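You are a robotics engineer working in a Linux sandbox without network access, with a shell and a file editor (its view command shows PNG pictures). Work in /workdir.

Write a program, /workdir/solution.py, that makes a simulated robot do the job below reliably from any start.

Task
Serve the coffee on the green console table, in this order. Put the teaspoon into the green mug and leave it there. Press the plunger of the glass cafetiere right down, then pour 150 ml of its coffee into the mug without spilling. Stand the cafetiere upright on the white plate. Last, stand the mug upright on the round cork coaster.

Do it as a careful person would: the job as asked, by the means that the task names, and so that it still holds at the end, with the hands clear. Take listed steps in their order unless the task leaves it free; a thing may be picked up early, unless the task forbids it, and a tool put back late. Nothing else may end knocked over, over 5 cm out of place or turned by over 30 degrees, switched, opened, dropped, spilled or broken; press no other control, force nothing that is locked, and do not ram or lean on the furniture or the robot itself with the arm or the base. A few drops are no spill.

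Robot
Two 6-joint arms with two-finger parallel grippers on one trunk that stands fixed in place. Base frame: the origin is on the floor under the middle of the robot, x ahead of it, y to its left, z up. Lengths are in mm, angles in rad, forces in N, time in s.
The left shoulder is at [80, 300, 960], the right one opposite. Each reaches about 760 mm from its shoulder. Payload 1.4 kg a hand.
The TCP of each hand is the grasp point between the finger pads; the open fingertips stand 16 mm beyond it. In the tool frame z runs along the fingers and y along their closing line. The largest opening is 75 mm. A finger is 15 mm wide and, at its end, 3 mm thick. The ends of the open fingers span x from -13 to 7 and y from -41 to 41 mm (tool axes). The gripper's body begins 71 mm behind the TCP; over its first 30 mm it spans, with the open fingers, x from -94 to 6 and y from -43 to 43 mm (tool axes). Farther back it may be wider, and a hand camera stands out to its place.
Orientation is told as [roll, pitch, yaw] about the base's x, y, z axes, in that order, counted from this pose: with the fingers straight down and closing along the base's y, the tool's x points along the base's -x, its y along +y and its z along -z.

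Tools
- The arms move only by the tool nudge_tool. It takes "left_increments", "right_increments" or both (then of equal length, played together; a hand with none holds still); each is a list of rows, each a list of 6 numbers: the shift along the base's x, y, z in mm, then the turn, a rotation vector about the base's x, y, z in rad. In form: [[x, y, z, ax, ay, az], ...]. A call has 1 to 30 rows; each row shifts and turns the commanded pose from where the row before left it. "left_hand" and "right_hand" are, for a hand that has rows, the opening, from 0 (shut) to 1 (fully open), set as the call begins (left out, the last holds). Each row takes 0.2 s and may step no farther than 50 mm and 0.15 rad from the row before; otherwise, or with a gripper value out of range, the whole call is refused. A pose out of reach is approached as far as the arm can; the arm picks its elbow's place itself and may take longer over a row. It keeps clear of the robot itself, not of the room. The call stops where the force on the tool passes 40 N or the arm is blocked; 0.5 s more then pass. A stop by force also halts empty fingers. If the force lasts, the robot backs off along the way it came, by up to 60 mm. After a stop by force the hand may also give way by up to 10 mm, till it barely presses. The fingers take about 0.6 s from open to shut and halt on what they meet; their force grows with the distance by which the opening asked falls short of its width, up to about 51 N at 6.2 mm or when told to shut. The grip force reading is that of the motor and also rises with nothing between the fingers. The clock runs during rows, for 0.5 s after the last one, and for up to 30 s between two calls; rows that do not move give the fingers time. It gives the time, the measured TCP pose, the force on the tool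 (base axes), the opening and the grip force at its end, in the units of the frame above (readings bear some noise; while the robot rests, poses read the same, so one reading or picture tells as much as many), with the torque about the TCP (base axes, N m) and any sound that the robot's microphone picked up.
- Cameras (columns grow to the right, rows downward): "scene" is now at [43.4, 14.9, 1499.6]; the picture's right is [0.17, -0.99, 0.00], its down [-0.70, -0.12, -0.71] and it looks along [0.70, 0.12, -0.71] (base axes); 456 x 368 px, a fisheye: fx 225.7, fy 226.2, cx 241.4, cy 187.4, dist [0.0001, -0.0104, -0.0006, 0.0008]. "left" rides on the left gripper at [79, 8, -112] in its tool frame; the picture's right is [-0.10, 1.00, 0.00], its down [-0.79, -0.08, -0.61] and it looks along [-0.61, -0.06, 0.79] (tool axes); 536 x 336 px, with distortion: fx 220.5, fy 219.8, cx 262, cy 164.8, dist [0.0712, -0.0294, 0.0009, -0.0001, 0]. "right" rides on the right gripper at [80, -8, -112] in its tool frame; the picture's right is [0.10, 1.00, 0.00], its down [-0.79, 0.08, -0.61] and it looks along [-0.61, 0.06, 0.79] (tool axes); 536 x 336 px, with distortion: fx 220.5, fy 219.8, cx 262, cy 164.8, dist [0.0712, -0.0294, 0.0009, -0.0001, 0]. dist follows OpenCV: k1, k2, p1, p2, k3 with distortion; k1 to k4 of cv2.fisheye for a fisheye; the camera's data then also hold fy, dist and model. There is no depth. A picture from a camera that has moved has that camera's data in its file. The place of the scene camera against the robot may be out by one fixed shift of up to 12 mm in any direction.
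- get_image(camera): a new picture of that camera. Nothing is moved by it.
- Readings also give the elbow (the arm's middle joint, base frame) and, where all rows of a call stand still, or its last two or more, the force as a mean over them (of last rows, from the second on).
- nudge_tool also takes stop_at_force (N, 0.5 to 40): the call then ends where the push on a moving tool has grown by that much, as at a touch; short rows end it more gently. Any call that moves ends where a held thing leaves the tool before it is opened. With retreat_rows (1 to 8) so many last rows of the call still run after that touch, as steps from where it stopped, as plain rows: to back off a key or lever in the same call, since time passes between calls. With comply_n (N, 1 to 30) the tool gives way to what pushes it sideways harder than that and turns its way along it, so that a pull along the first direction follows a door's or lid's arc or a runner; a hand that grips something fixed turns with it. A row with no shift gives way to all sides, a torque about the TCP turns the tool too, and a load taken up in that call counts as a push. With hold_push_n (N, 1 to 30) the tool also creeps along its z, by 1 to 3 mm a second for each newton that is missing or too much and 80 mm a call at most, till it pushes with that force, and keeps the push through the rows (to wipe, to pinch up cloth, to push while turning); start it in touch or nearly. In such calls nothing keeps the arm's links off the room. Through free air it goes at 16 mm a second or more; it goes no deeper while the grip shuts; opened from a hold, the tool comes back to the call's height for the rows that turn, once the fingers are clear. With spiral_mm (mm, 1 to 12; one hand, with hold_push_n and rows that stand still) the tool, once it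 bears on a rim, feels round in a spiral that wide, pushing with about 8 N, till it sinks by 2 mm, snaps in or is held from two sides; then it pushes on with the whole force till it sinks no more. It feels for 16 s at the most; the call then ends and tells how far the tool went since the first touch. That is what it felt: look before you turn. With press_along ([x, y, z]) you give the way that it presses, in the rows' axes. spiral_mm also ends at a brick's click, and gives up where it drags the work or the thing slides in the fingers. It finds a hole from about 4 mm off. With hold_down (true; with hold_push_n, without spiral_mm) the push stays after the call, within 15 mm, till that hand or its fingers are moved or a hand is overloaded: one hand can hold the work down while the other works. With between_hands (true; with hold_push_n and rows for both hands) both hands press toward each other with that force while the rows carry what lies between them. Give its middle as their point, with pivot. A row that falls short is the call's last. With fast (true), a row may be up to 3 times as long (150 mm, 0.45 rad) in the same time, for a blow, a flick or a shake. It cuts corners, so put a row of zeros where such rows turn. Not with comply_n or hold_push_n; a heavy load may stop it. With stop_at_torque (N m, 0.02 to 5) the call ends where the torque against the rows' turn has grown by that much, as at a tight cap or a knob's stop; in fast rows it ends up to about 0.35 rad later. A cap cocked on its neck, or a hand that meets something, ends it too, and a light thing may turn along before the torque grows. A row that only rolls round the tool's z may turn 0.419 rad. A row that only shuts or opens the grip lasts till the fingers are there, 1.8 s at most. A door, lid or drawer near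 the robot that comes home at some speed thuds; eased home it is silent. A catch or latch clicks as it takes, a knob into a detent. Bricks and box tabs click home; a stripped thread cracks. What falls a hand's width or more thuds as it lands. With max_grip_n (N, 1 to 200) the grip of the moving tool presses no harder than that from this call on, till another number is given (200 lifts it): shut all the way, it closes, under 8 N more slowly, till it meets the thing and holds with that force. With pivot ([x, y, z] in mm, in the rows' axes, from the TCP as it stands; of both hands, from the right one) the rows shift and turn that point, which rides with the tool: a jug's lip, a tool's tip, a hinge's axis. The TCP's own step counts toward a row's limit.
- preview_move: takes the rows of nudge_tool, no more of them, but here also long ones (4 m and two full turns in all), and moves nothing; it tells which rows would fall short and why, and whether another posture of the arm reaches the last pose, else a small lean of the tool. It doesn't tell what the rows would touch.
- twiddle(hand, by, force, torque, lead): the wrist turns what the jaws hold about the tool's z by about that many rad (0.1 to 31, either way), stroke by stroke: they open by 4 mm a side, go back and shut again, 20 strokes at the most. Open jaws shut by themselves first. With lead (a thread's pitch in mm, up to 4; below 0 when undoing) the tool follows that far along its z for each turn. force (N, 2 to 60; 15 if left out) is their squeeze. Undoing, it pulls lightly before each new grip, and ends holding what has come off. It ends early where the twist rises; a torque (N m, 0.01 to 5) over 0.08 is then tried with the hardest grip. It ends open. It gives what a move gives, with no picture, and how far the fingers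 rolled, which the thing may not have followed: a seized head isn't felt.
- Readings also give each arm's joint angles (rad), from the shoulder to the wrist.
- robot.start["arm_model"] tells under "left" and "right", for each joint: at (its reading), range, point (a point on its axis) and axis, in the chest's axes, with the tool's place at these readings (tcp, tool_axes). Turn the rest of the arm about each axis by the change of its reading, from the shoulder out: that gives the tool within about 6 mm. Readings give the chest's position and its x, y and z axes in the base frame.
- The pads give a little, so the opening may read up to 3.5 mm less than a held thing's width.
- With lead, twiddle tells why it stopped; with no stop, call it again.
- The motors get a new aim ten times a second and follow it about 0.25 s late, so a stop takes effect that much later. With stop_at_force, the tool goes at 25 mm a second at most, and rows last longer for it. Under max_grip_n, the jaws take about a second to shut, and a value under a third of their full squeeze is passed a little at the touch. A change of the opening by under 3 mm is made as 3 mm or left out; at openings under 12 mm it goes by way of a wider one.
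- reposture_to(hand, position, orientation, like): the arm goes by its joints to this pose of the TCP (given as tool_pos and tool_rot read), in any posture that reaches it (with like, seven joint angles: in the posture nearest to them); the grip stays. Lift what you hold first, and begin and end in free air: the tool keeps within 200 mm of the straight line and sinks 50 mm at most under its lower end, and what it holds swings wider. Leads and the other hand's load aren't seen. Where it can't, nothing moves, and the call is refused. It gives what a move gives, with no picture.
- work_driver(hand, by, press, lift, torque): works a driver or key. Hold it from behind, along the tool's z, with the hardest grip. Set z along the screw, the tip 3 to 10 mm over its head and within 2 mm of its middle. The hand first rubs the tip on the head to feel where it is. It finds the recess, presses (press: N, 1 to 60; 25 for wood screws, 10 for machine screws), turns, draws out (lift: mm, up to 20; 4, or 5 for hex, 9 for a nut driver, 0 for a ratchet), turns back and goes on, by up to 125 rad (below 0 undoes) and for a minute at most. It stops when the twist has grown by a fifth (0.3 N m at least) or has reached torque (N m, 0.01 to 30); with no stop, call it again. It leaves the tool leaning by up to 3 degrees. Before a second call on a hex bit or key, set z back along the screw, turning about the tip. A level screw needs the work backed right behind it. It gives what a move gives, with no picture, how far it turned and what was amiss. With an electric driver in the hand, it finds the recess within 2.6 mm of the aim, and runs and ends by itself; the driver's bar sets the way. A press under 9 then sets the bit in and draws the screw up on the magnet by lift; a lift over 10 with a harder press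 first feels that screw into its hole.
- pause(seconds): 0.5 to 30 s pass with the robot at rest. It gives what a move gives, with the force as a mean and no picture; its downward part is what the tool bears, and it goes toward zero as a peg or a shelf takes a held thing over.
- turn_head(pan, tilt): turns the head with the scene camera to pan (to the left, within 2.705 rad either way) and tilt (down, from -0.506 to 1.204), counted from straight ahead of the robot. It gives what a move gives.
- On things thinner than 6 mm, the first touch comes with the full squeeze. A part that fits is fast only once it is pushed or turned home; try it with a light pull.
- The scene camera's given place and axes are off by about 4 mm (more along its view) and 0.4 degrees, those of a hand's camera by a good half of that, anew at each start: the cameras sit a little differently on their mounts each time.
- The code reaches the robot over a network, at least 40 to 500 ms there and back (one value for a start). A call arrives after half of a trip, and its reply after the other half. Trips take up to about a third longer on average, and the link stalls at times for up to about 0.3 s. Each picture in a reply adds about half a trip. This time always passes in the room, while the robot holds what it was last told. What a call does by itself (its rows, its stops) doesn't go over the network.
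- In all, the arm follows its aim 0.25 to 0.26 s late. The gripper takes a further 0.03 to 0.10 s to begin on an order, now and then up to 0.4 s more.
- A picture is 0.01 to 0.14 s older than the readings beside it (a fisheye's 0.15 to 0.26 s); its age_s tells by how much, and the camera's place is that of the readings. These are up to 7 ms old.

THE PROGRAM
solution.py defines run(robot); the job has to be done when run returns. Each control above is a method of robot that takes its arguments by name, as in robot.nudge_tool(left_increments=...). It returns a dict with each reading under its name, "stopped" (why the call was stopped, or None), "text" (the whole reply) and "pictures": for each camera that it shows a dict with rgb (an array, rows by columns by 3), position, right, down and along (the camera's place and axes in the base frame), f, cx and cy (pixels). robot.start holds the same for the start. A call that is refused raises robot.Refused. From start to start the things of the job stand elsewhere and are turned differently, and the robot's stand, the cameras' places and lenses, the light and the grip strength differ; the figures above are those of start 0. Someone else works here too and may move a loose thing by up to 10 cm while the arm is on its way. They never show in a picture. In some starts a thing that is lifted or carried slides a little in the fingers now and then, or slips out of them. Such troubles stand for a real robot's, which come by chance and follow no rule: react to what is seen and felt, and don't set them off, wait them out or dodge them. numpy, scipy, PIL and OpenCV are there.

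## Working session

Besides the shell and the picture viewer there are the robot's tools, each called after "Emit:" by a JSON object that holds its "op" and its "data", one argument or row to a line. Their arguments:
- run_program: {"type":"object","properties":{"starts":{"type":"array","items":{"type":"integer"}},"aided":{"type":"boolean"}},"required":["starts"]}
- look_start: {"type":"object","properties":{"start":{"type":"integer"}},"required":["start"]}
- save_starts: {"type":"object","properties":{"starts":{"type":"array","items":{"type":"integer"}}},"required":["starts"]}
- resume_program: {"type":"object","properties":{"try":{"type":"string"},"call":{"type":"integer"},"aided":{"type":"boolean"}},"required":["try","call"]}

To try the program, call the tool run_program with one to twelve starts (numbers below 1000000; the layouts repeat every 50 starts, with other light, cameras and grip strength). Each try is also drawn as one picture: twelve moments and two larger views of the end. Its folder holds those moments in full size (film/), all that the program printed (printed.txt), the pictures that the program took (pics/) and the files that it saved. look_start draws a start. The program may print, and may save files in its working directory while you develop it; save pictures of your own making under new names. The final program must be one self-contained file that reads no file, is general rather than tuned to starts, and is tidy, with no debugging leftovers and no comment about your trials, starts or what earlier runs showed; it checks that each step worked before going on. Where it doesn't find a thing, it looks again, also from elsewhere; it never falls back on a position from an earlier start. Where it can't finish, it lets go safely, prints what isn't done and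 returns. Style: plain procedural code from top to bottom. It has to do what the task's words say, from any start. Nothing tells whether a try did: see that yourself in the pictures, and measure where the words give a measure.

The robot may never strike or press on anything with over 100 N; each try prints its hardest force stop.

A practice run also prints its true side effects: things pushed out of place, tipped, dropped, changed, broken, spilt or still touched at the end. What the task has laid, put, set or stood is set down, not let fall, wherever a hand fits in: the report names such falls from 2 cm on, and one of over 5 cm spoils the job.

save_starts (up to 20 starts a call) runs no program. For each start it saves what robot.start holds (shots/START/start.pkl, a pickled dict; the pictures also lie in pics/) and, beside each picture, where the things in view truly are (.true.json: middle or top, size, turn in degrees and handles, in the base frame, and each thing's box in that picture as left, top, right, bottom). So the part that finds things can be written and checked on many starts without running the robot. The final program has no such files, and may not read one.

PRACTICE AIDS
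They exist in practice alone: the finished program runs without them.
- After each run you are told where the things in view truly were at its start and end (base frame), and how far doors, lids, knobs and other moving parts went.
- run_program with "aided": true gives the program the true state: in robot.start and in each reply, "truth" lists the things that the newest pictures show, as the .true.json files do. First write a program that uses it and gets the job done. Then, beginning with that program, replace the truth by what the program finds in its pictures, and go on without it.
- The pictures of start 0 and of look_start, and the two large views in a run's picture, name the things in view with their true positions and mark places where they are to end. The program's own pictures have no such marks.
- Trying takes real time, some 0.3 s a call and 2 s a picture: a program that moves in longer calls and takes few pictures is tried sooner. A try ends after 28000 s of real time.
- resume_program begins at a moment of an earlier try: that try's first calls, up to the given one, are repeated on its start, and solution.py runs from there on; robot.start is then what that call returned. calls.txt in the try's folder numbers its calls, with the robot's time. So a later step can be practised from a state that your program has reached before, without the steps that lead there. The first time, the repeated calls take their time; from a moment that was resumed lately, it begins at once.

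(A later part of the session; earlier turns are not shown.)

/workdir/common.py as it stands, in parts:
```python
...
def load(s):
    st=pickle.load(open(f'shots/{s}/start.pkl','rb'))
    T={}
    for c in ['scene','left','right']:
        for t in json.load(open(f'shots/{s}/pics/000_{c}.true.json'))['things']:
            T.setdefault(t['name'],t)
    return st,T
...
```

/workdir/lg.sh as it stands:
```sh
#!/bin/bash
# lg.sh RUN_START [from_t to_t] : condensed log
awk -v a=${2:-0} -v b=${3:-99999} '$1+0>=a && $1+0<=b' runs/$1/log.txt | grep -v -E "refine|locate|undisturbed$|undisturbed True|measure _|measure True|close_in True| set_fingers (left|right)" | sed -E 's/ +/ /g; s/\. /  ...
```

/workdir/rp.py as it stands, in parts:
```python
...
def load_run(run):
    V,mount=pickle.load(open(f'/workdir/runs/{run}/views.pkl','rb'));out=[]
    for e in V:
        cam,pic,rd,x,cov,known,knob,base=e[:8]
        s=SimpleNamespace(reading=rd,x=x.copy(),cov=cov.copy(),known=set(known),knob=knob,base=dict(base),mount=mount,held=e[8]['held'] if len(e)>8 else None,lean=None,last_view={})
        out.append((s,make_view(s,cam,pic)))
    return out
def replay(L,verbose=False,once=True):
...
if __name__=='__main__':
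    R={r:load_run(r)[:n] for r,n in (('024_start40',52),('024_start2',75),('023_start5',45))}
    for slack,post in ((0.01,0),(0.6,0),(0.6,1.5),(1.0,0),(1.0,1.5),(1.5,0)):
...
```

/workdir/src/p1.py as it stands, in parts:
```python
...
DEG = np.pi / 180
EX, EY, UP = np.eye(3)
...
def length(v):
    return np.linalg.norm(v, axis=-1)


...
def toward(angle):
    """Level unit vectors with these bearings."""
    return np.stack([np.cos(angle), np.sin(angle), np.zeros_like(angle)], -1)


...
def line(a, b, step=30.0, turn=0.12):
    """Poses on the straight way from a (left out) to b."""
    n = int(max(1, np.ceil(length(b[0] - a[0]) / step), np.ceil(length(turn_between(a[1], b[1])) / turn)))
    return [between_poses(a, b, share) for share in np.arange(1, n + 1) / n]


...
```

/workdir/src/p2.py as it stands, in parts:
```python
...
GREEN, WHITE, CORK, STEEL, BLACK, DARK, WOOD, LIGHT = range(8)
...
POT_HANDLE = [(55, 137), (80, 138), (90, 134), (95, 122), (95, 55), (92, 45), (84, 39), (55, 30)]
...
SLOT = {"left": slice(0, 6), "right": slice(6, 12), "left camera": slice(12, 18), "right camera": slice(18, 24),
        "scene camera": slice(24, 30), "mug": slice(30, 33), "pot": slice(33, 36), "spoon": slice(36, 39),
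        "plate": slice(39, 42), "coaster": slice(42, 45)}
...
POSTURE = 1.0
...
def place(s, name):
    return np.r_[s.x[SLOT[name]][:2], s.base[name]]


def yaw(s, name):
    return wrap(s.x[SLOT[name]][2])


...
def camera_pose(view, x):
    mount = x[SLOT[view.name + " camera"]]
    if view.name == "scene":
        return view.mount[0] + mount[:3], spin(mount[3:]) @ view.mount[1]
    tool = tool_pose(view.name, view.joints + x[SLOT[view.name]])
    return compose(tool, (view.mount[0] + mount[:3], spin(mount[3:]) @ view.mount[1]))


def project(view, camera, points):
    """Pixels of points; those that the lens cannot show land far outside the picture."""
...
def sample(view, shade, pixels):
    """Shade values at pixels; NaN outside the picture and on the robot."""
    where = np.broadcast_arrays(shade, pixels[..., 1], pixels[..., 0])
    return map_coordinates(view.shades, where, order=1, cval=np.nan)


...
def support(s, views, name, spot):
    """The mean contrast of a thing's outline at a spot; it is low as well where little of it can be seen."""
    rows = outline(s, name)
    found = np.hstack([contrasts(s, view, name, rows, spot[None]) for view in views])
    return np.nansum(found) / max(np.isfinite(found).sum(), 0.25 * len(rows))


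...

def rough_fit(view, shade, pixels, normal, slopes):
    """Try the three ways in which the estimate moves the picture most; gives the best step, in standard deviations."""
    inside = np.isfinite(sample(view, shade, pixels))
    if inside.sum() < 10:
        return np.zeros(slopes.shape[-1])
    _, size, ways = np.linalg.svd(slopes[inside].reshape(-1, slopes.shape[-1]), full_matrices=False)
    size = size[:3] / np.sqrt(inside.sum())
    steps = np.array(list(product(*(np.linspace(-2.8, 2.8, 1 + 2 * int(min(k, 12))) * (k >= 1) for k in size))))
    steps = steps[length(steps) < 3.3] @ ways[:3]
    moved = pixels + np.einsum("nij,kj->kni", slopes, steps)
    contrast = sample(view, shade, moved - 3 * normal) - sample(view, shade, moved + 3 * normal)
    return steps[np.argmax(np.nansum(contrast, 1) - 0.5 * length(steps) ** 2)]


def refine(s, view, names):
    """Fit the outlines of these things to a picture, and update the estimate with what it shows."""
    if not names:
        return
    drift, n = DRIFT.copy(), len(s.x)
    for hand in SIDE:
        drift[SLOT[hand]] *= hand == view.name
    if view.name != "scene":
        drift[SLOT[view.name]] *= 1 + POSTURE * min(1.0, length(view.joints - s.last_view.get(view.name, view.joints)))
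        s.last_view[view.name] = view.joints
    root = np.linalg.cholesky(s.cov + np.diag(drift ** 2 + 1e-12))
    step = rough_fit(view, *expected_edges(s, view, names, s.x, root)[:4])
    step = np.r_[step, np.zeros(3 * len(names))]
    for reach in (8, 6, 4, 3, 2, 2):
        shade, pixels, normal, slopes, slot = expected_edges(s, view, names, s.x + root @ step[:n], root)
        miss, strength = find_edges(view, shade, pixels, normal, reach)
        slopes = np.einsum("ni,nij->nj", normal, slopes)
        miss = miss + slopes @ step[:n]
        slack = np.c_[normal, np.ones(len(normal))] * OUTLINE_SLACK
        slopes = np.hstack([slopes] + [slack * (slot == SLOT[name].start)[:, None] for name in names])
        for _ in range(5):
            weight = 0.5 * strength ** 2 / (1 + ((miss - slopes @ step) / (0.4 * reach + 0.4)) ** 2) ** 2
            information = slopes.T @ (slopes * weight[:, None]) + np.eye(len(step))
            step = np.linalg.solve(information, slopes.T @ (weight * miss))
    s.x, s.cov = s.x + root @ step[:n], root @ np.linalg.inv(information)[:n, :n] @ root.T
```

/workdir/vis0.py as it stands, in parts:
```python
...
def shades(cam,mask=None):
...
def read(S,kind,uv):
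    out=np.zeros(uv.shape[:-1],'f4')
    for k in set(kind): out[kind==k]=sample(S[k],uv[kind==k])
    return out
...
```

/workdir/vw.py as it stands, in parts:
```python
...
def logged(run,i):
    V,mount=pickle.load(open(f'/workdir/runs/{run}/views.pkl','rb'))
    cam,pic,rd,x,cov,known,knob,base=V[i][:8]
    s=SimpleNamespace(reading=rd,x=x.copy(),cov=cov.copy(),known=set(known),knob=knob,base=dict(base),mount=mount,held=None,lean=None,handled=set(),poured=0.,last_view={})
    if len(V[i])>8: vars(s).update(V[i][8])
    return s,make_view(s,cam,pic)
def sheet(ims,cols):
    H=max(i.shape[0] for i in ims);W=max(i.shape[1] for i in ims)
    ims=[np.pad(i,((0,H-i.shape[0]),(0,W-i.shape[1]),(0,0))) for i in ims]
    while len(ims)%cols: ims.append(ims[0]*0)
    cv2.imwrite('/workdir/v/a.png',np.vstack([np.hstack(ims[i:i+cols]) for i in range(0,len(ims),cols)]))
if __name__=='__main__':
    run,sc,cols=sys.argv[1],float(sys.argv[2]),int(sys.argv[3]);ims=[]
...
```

View /workdir/v/a.png

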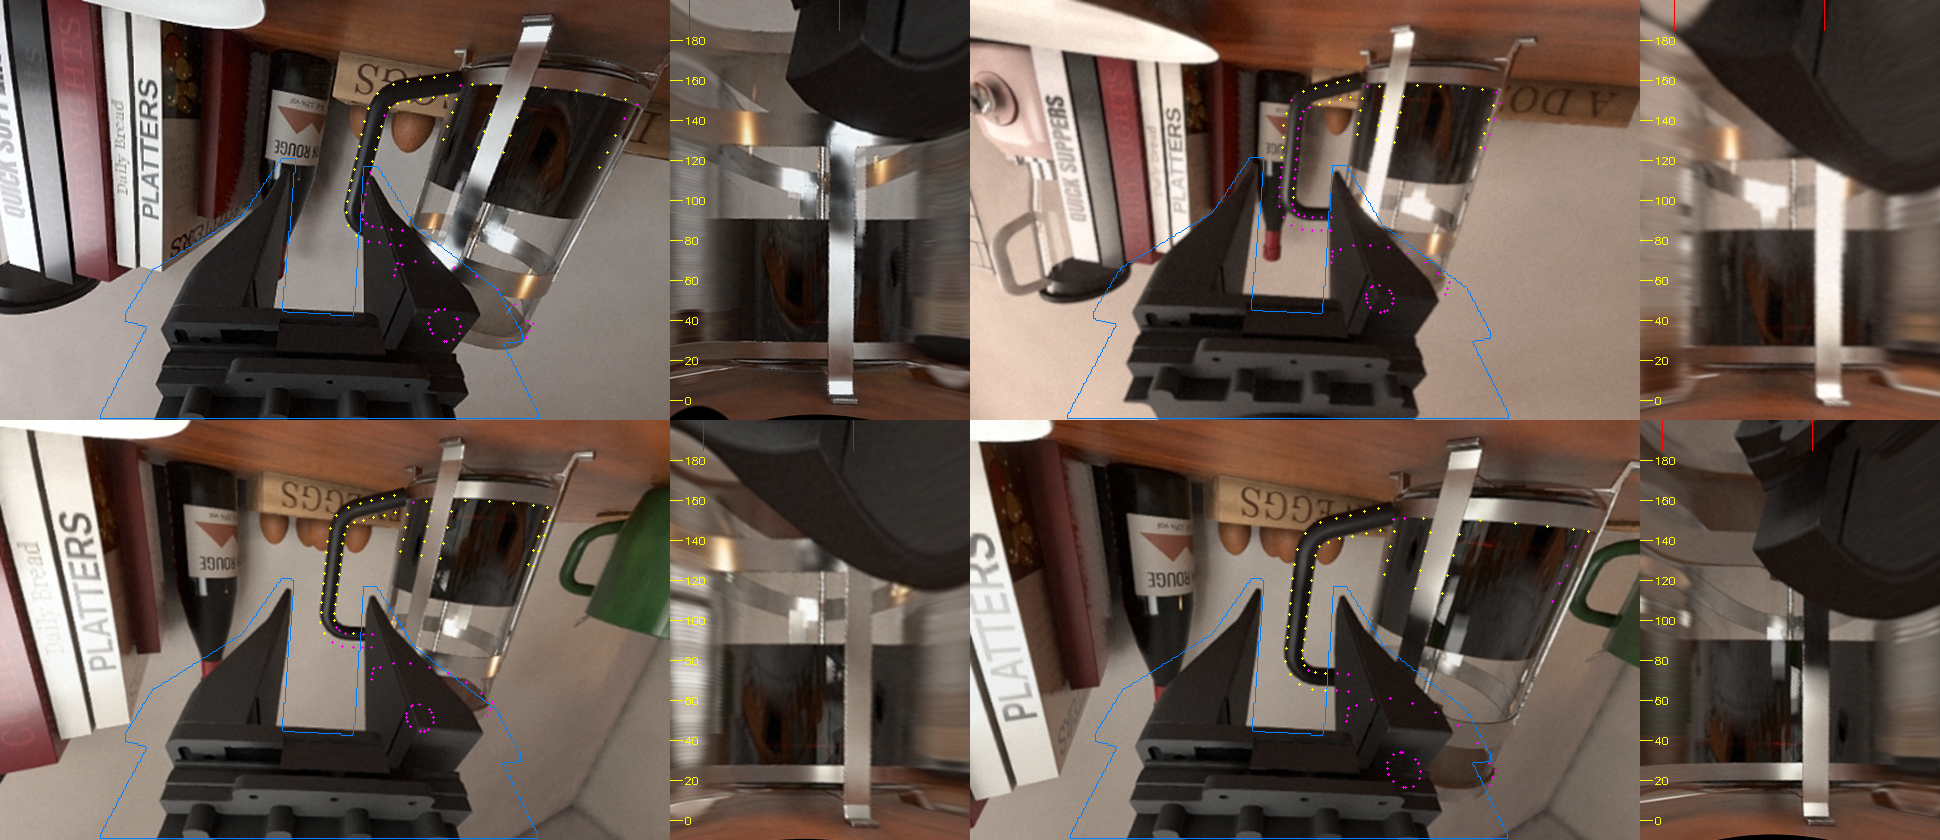

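```bash
cd /workdir; cat > t3.py <<'E'
exec(open('vw.py').read().split("if __name__")[0])
from scipy.optimize import least_squares
ims=[]
_po=pot_outline
def pot_outline(knob):
    r=_po(knob)
    # feet help to pin the height
    return r
for run,i in (('024_start40',42),('024_start2',66),('024_start2',69),('023_start5',36),('023_start5',39)):
    s,v=logged(run,i)
    for k in range(2):
        s.cov[6:12,6:12]+=np.eye(6)*(1.0*DEG)**2
        refine(s,v,['pot'])
    print(run,s.x[6:12]/DEG,s.x[33:36],support(s,[v],'pot',s.x[SLOT['pot']]))
    cam=camera_pose(v,s.x)
    xs=np.arange(20,115,0.25);hs=np.arange(160,-10,-0.25)[:,None]
    pts=place(s,'pot')+xs[:,None]*toward(yaw(s,'pot'))+hs[...,None]*UP
    px=project(v,cam,pts).astype('f4');u=cv2.remap(v.picture['rgb'][:,:,::-1].copy(),px[...,0],px[...,1],cv2.INTER_CUBIC)
    u=np.uint8(255*(u/255)**.7)
    for h in range(0,160,20): cv2.line(u,(0,int((160-h)*4)),(12,int((160-h)*4)),(0,255,255));cv2.putText(u,str(h),(14,int((160-h)*4)+4),0,.35,(0,255,255))
    cv2.polylines(u,[np.int32([((x-20)*4,(160-z)*4) for x,z in POT_HANDLE])],False,(0,255,255))
    ims.append(u)
sheet(ims,5)
E
python t3.py
```

```text
024_start40 [-1.02  1.35  0.49  0.14  0.66 -0.56] [615.45  88.87  -1.77] 0.5182823716548451
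024_start2 [ 0.42  0.66 -1.33 -2.1  -2.13 -1.91] [623.48 -81.02  -1.79] 0.2691931240800498
024_start2 [ 0.73  0.17 -0.67 -2.19 -2.09 -1.68] [623.9  -81.39  -1.79] 0.3068712381216196
023_start5 [-0.83 -1.87  1.84 -0.3  -0.78  0.17] [566.11 -42.79  -1.16] 0.7103027021381217
023_start5 [-0.8  -1.75  2.   -0.14 -0.94  0.13] [565.77 -42.42  -1.15] 0.7288883502666766
```

View /workdir/v/a.png

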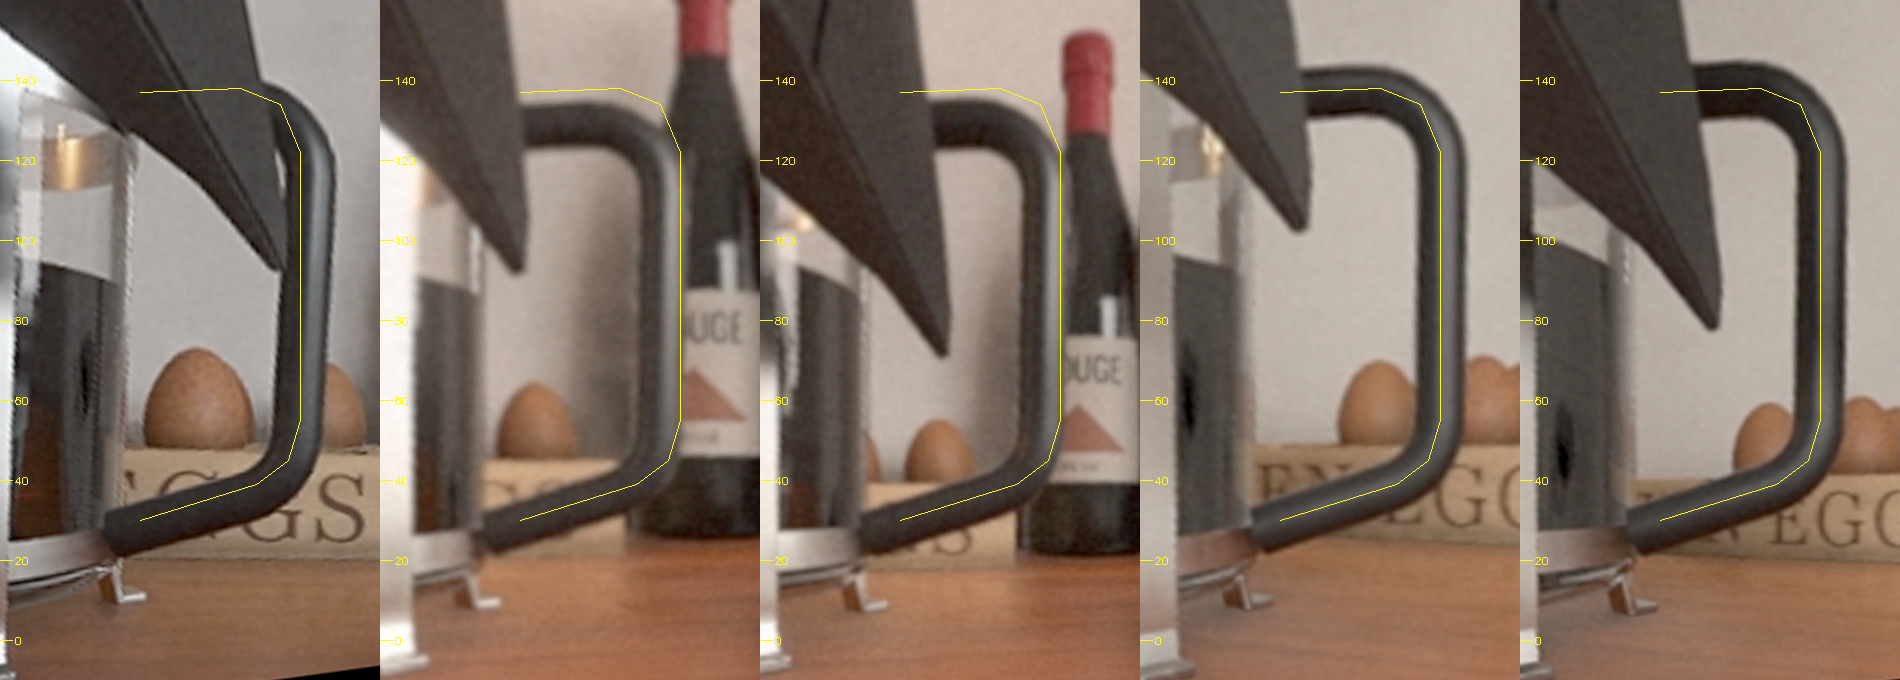

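```bash
cd /workdir; python - <<'E'
p='src/p2.py';t=open(p).read()
old=t[t.index('def rough_fit('):t.index('def refine(s, view, names):')]
new='''def rough_fit(view, shade, pixels, normal, slopes):
    """Search the ways in which the estimate moves the picture most; gives the best step, in standard deviations."""
    inside = np.isfinite(sample(view, shade, pixels))
    if inside.sum() < 10:
        return np.zeros(slopes.shape[-1])
    _, size, ways = np.linalg.svd(slopes[inside].reshape(-1, slopes.shape[-1]), full_matrices=False)
    size, ways, chance = size[:7] / np.sqrt(inside.sum()), ways[:7], np.random.default_rng(0)
    slopes, tries = slopes @ ways.T, int(np.clip(np.prod(np.maximum(size, 1)) * 8, 60, 4000))
    steps = 1.3 * chance.normal(size=(tries, 7))
    for scatter in (5.0, 3.0, 2.0, 1.0, 0.0):
        moved = pixels + np.einsum("nij,kj->kni", slopes, steps)
        contrast = sample(view, shade, moved - 2.5 * normal) - sample(view, shade, moved + 2.5 * normal)
        best = steps[np.argsort(0.3 * length(steps) ** 2 - np.nansum(contrast, 1))[:tries // 40]]
        steps = np.vstack([best] + [best + chance.normal(size=best.shape) * np.minimum(0.7, 0.6 * scatter / size)
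                                    for _ in range(24)])
    return best[0] @ ways


'''
open(p,'w').write(t.replace(old,new))
E
export OMP_NUM_THREADS=1 OPENBLAS_NUM_THREADS=1; time python t3.py; cp v/a.png v/b.png; python - <<'E'
exec(open('vw.py').read().split("if __name__")[0])
from common import load
print({tuple(load(i)[1]['cafetiere']['size']) for i in range(50) if 'cafetiere' in load(i)[1]})
s,v=logged('024_start2',66)
a=cv2.imread('v/b.png')
r=np.hstack([np.uint8(np.nan_to_num(v.shades[k])*255) for k in (BLACK,DARK,STEEL)])
sheet([a,cv2.cvtColor(r,cv2.COLOR_GRAY2BGR)[:250]],1)
E
```

```text
024_start40 [-1.03  1.35  0.49  0.13  0.65 -0.54] [615.45  88.87  -1.77] 0.5179336949398643
024_start2 [ 0.42  0.67 -1.33 -2.1  -2.13 -1.91] [623.48 -81.02  -1.79] 0.2691046120463938
024_start2 [ 0.73  0.17 -0.67 -2.19 -2.09 -1.68] [623.9  -81.39  -1.79] 0.30652242807241586
023_start5 [-0.83 -1.87  1.84 -0.3  -0.78  0.16] [566.11 -42.79  -1.16] 0.7103014663911201
023_start5 [-0.8  -1.75  2.   -0.15 -0.94  0.13] [565.78 -42.42  -1.15] 0.7288514357346755
{(149.0, 92.0, 167.0)}
real	0m5.117s
user	0m4.904s
sys	0m0.181s
```

View /workdir/v/a.png

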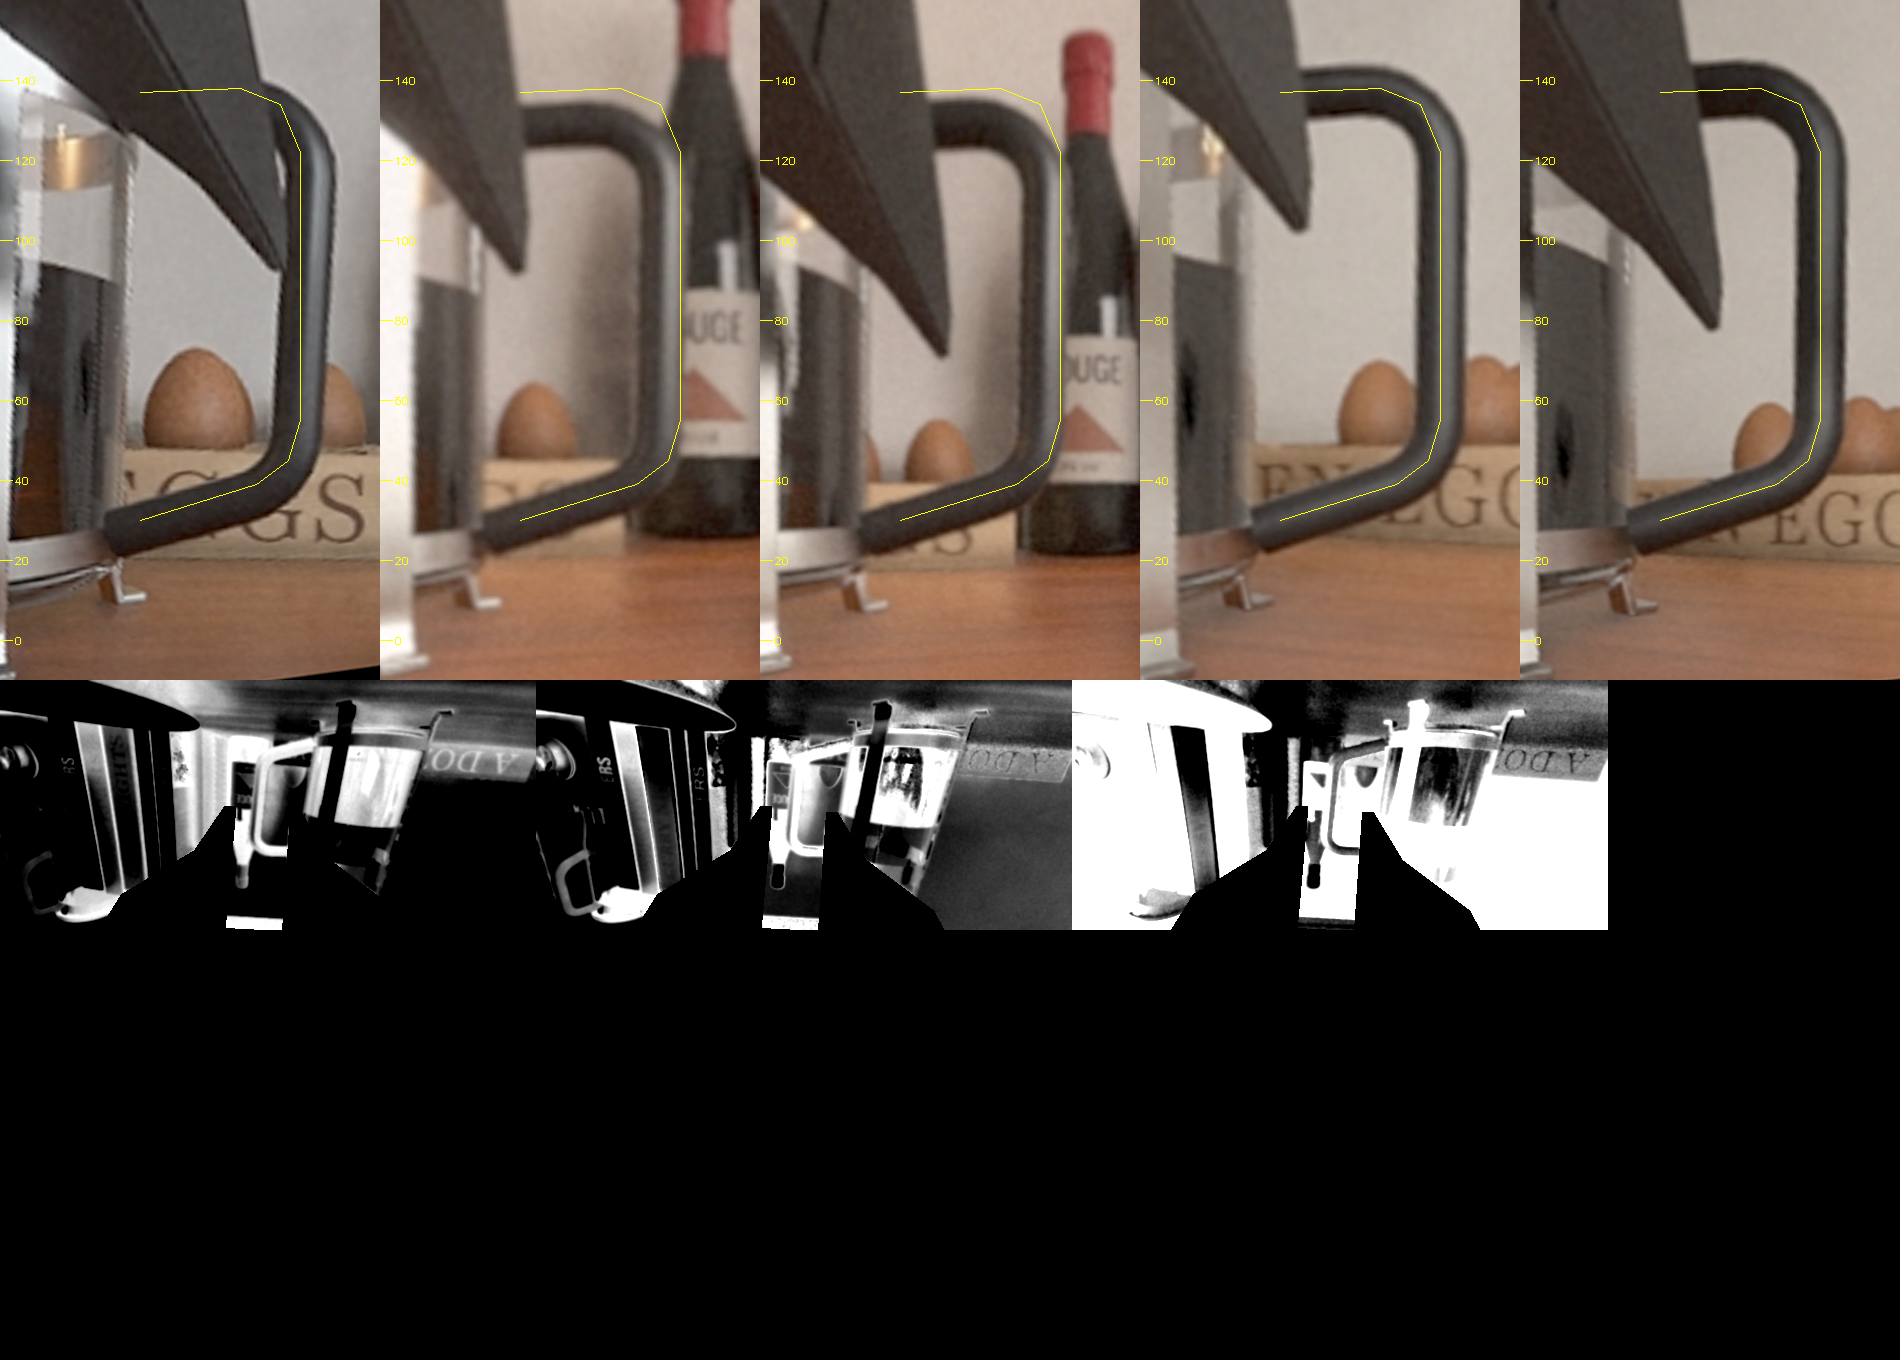

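```bash
cd /workdir; export OMP_NUM_THREADS=1 OPENBLAS_NUM_THREADS=1; sed -i 's/^        refine(s,v,\[.pot.\])/        s.cov[33:36,33:36]+=np.diag([5,5,5*DEG])**2;x0=s.x[33:36].copy();refine(s,v,["pot"]);print((s.x[33:36]-x0)\/[1,1,DEG],end=" ")/' t3.py; python t3.py | cut -c1-200; python - <<'E'
exec(open('rp.py').read().split("if __name__")[0])
OUTLINE_SLACK=np.array([1,1,.8]);POSTURE=1
for r,n in (('024_start40',46),('024_start2',73),('023_start5',43)):
    print(r);replay(load_run(r)[:n],True)
E
```

```text
[-1.96  2.55 -4.42] [ 0.08 -0.6  -1.4 ] 024_start40 [-0.12  0.65  1.24  0.42  0.63 -0.3 ] [614.77  92.25  -1.87] 0.47693075452532085
[1.82 0.28 1.85] [3.61 0.84 1.98] 024_start2 [ 0.62 -0.35 -0.52 -1.81 -1.56 -2.15] [629.01 -79.81  -1.72] 0.39058215376259625
[3.48 0.96 4.6 ] [0.84 0.16 0.26] 024_start2 [ 0.56 -0.18 -0.3  -2.36 -1.61 -2.14] [628.23 -80.29  -1.7 ] 0.368018930608576
[4.07 2.6  3.2 ] [0.33 0.04 0.21] 023_start5 [-0.65 -0.72  0.72 -0.49 -0.65  0.06] [570.29 -40.56  -1.11] 0.7221820286342076
[3.42 1.41 2.3 ] [ 0.34  0.12 -0.  ] 023_start5 [-0.68 -0.64  0.87 -0.5  -0.84  0.1 ] [569.34 -41.    -1.13] 0.7118843541000829Traceback (most recent call last):
  File "<stdin>", line 1, in <module>
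  File "<string>", line 2
    exec(open('vw.py').read().split("
                                    ^
SyntaxError: unterminated string literal (detected at line 2)
```

```bash
cd /workdir; export OMP_NUM_THREADS=1 OPENBLAS_NUM_THREADS=1; python - <<'E'
__name__='x'
exec(open('rp.py').read())
OUTLINE_SLACK=np.array([1,1,.8]);POSTURE=1
for r,n in (('024_start40',46),('024_start2',73),('023_start5',43)):
    print(r);replay(load_run(r)[:n],True)
E
```

```text
024_start40
5 left spoon [ 3.61  5.71 -0.25] sup 0.84 mah 2.1 [-1.54  0.95 -1.41  0.03 -2.16 -1.47]
8 left mug [-0.33  3.53 -2.73] sup 0.50 mah 2.0 [-1.1   1.38 -1.68  0.31 -2.12 -0.79]
14 left pot [-2.85 -1.5  -0.7 ] sup 0.32 mah 1.1 [-0.75  1.45 -1.61  0.75 -1.76 -0.67]
15 left pot [-2.36  1.83  1.58] sup 0.42 mah 1.2 [-0.66  1.84 -2.39  1.13 -1.89 -0.73]
21 left mug [0.15 1.23 1.98] sup 0.80 mah 1.1 [-0.7   1.47 -2.33  1.28 -1.69 -0.44]
30 left pot [-1.19 -0.25  0.22] sup 0.21 mah 0.6 [-0.52  1.34 -1.82  1.12 -1.72 -0.36]
36 left pot [-0.01  1.62  3.39] sup 0.43 mah 1.5 [-0.45  1.16 -1.74  0.81 -1.57 -0.33]
42 right pot [25.38 19.14  2.44] sup 0.51 mah 4.9 [-1.4   0.71  0.12  1.72 -1.01 -1.81]
024_start2
5 right spoon [ 10.98  10.28 -11.76] sup 0.90 mah 3.3 [ 0.64 -0.56  0.53 -2.34 -2.31 -1.43]
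11 right spoon [-0.32  3.17 -2.86] sup 0.95 mah 1.9 [ 0.51 -0.24  0.01 -2.22 -2.02 -1.61]
17 right spoon [ 0.44  2.2  -1.87] sup 0.92 mah 1.4 [ 0.42 -0.18 -0.3  -2.14 -1.94 -1.64]
23 right spoon [-1.59 -0.75 -3.05] sup 0.93 mah 1.8 [ 0.   -0.06 -0.28 -2.11 -1.95 -1.68]
26 left mug [0.49 0.8  1.39] sup 0.71 mah 1.5 [ 1.34  0.81 -1.27  1.02  0.47 -0.02]
32 right pot [ 0.88  1.05 -0.57] sup 0.39 mah 0.6 [ 0.25 -0.28 -0.41 -2.13 -2.03 -1.86]
33 right pot [-0.93 -0.11  0.1 ] sup 0.38 mah 0.4 [ 0.2  -0.38 -0.28 -2.19 -2.04 -1.79]
39 left mug [-2.43 -0.47  3.7 ] sup 0.61 mah 1.7 [ 1.66  0.83 -1.41  1.17  0.27 -0.  ]
48 right pot [ 2.55  0.17 -0.02] sup 0.52 mah 1.1 [ 0.21 -0.23 -0.58 -2.36 -2.1  -1.77]
54 right pot [ 0.43 -1.51 -2.85] sup 0.42 mah 1.0 [ 0.22  0.03 -0.53 -2.24 -2.1  -1.72]
60 right pot [-0.15 -0.75 -1.88] sup 0.34 mah 0.7 [ 0.25  0.08 -0.6  -2.22 -2.11 -1.86]
66 right pot [-1.19 -1.59 -1.91] sup 0.32 mah 1.5 [ 0.28 -0.07 -0.22 -2.54 -2.05 -1.52]
69 right pot [-1.39 -1.2  -0.62] sup 0.34 mah 1.0 [ 0.44 -0.1  -0.06 -2.64 -2.   -1.37]
023_start5
5 left spoon [-5.66  2.1  -3.28] sup 0.84 mah 1.6 [-0.62 -0.38 -0.13 -0.42 -1.12 -0.61]
8 left mug [ 0.48  2.02 -1.1 ] sup 0.68 mah 0.8 [-0.44 -0.26 -0.08 -0.57 -1.07 -0.56]
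14 left pot [-3.66 -2.7   1.17] sup 0.33 mah 1.6 [-0.75 -0.41 -0.02 -0.69 -0.94 -0.84]
15 left pot [-0.02  0.45 -0.21] sup 0.26 mah 0.2 [-0.72 -0.46  0.07 -0.72 -0.95 -0.85]
21 left mug [-0.16 -0.71 -0.62] sup 0.83 mah 1.0 [-0.61 -0.35  0.26 -1.11 -1.21 -1.22]
30 right pot [ 0.27 -2.2  -2.1 ] sup 0.37 mah 1.0 [-0.82  0.13  0.22 -0.2  -1.19  0.76]
36 right pot [ 0.08 -1.27  0.39] sup 0.63 mah 0.9 [-0.87  0.    0.06  0.02 -1.14  0.95]
39 right pot [-0.21 -0.56 -0.7 ] sup 0.64 mah 1.0 [-0.85 -0.11  0.15  0.29 -1.05  0.85]
```

```bash
cd /workdir; grep -B4 "set_down" runs/024_start2/log.txt | grep -E "pic|set_down" | cut -c1-60; grep -B4 "set_down" runs/023_start5/log.txt | grep -E "pic|set_down" | cut -c1-60; W=150 ./lg.sh 024_start2 338 420 | head -70
```

```text
 221.2       pic 40 scene
 221.2       pic 41 left
 221.2       pic 42 right
 221.2       set_down left <[-29.  29.  92.] h45 p24 r-0> <[
 379.4     pic 86 scene
 379.4     pic 87 left
 379.4     pic 88 right
 379.4     set_down right <[95. 11. 72.] h90 p18 r0> <[95. 1
 421.2     pic 98 scene
 421.2     pic 99 left
 421.2     pic 100 right
 421.2     set_down left <[ -7. -40.  92.] h-10 p35 r0> <[ -
 134.7       pic 22 scene
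 134.7       pic 23 left
 134.7       pic 24 right
 134.7       set_down left <[17. 37. 92.] h-24 p35 r-0> <[17
 248.3     pic 53 scene
 248.3     pic 54 left
 248.3     pic 55 right
 248.3     set_down right <[95. 11. 72.] h90 p18 r0> <[95. 1
 295.3     pic 65 scene
 295.3     pic 66 left
 295.3     pic 67 right
 295.3     set_down left <[-20. -35.  92.] h-30 p48 r0> <[-2
 338.3  r 4 <[570 -167 988] h-12 p18 r0> err [-1.2 0.5 -3.6] [-0.1 0.5 0.4] lag 7 F [-6.2,-1.2,0.2] gap 40.9 0.0 w0.0 
 338.3 pic 67 scene
 338.3 pic 68 left
 338.3 pic 69 right
 339.6  r 1 <[570 -167 988] h-12 p18 r0> err [0.8 -0 -0.2] [0.3 -0.1 0.1] lag 7 F [-6.2,-2.1,-0.6] gap 40.9 0.1 w0.0 
 341.4  r 6 <[615 -177 984] h-12 p18 r-0> err [0.4 -0.6 -0.5] [0.2 0.4 0.2] lag 3 F [-10.1,-2.8,-0.8] gap 40.9 0.0 w0.0 
 342.9 -> set_fingers 12.20
 342.9 -> take_pot True
 342.9 travel left <[495 119 1150] h-56 p36 r-90> 0
 348.6  l 25 <[495 119 1150] h-56 p36 r-90> err [0.3 1.6 0.2] [-0.3 -0 0] lag 5 F [-1.2,1.3,-0.5] gap 0.0 45.3 w0.0 
 348.6 coffee_in_mug
 348.6 pic 70 left
 348.6 level 6.0
 348.6 -> coffee_in_mug 0.00
 354.6  r 26 <[496 -106 1089] h-18 p13 r-44> err [-2 0.4 -5.1] [-0.4 1.4 0] lag 62 F [-5.5,-6.3,-11.3] gap 11.5 59.0 w8.7 
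 355.4  r 1 <[496 -106 1089] h-18 p13 r-44> err [0.7 2 0.6] [0.2 -0.2 0.1] lag 66 F [7.5,7.0,-5.6] gap 11.5 59.1 w9.2 
 355.4 fill_mug <[95 11 72] h91 p18 r2> -1.66
 355.4 coffee_in_mug
 355.4 pic 71 left
 355.4 level 6.0
 355.4 -> coffee_in_mug 0.00
 356.5  r 2 <[496 -105 1094] h-18 p13 r-47> err [-0.1 0.7 0.1] [-0.3 0.3 -0.3] lag 60 F [-4.1,-5.4,-11.1] gap 11.5 59.0 w9.2 
 356.5 coffee_in_mug
 356.5 pic 72 left
 356.5 level 6.0
 356.5 -> coffee_in_mug 0.00
 357.7  r 2 <[496 -103 1100] h-19 p12 r-49> err [1.5 2.4 1.5] [0.7 -0.6 -0.2] lag 62 F [-3.0,-3.6,-10.9] gap 11.5 58.9 w9.2 
 357.7 coffee_in_mug
 357.7 pic 73 left
 357.7 level 6.0
 357.7 -> coffee_in_mug 0.00
 358.8  r 2 <[497 -101 1105] h-19 p12 r-52> err [0 -0.1 -1.5] [-0.6 0.5 -0.4] lag 58 F [-4.5,-4.9,-11.1] gap 11.5 59.0 w9.2 
 358.8 coffee_in_mug
 358.8 pic 74 left
 358.8 level 6.0
 358.8 -> coffee_in_mug 0.00
 360.0  r 2 <[497 -98 1111] h-20 p11 r-54> err [2.1 2.2 5.1] [0.7 -1 -0.4] lag 55 F [0.6,1.7,-6.4] gap 11.5 59.0 w9.2 
 360.0 coffee_in_mug
 360.0 pic 75 left
 360.0 level 6.0
 360.0 -> coffee_in_mug 0.00
 361.2  r 2 <[497 -96 1116] h-20 p10 r-57> err [-0.4 -0.7 -2.2] [-0.7 0.8 -0.2] lag 56 F [-5.2,-4.3,-12.3] gap 11.5 59.4 w9.2 
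 361.2 coffee_in_mug
 361.2 pic 76 left
 361.2 level 6.0
 361.2 -> coffee_in_mug 0.00
 362.4  r 2 <[497 -93 1121] h-21 p10 r-59> err [0.1 1.2 1.2] [0.5 -0.1 -0.4] lag 56 F [-3.4,-4.6,-9.9] gap 11.5 58.9 w9.2 
 362.4 coffee_in_mug
 362.4 pic 77 left
 362.4 level 6.0
 362.4 -> coffee_in_mug 0.00
 363.5  r 2 <[498 -89 1126] h-21 p9 r-62> err [0.4 1.8 0.9] [0.4 -0.2 -0.6] lag 55 F [-3.4,-5.1,-10.3] gap 11.5 59.0 w9.2 
 363.5 coffee_in_mug
 363.5 pic 78 left
 363.5 level 6.0
 363.5 -> coffee_in_mug 0.00
 364.7  r 2 <[498 -86 1131] h-21 p8 r-64> err [1.2 2 2.9] [0.7 -0.4 -0.7] lag 52 F [-4.3,-4.5,-10.3] gap 11.5 58.9 w9.2 
 364.7 coffee_in_mug
 364.7 pic 79 left
 364.7 level 14.1
 364.7 -> coffee_in_mug 27.03
 365.8  r 2 <[498 -82 1135] h-22 p7 r-67> err [-0.1 -0.3 1.5] [0.2 -0.2 -0.4] lag 42 F [-0.9,-1.1,-6.1] gap 11.5 58.8 w9.0 
 365.8 coffee_in_mug
 365.8 pic 80 left
 365.8 level 18.2
 365.8 -> coffee_in_mug 42.34
 367.0  r 2 <[499 -78 1139] h-22 p7 r-69> err [0.6 0.7 0.3] [0.4 0.1 -0.5] lag 50 F [-4.3,-5.9,-12.5] gap 11.5 59.3 w8.8 
 367.0 coffee_in_mug
 367.0 pic 81 left
 367.0 level 28.0
```

```bash
cd /workdir; python vw.py 024_start2 1.2 3 86 87 88 98 99 100 71 80 84
```

```text
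(no output)
```

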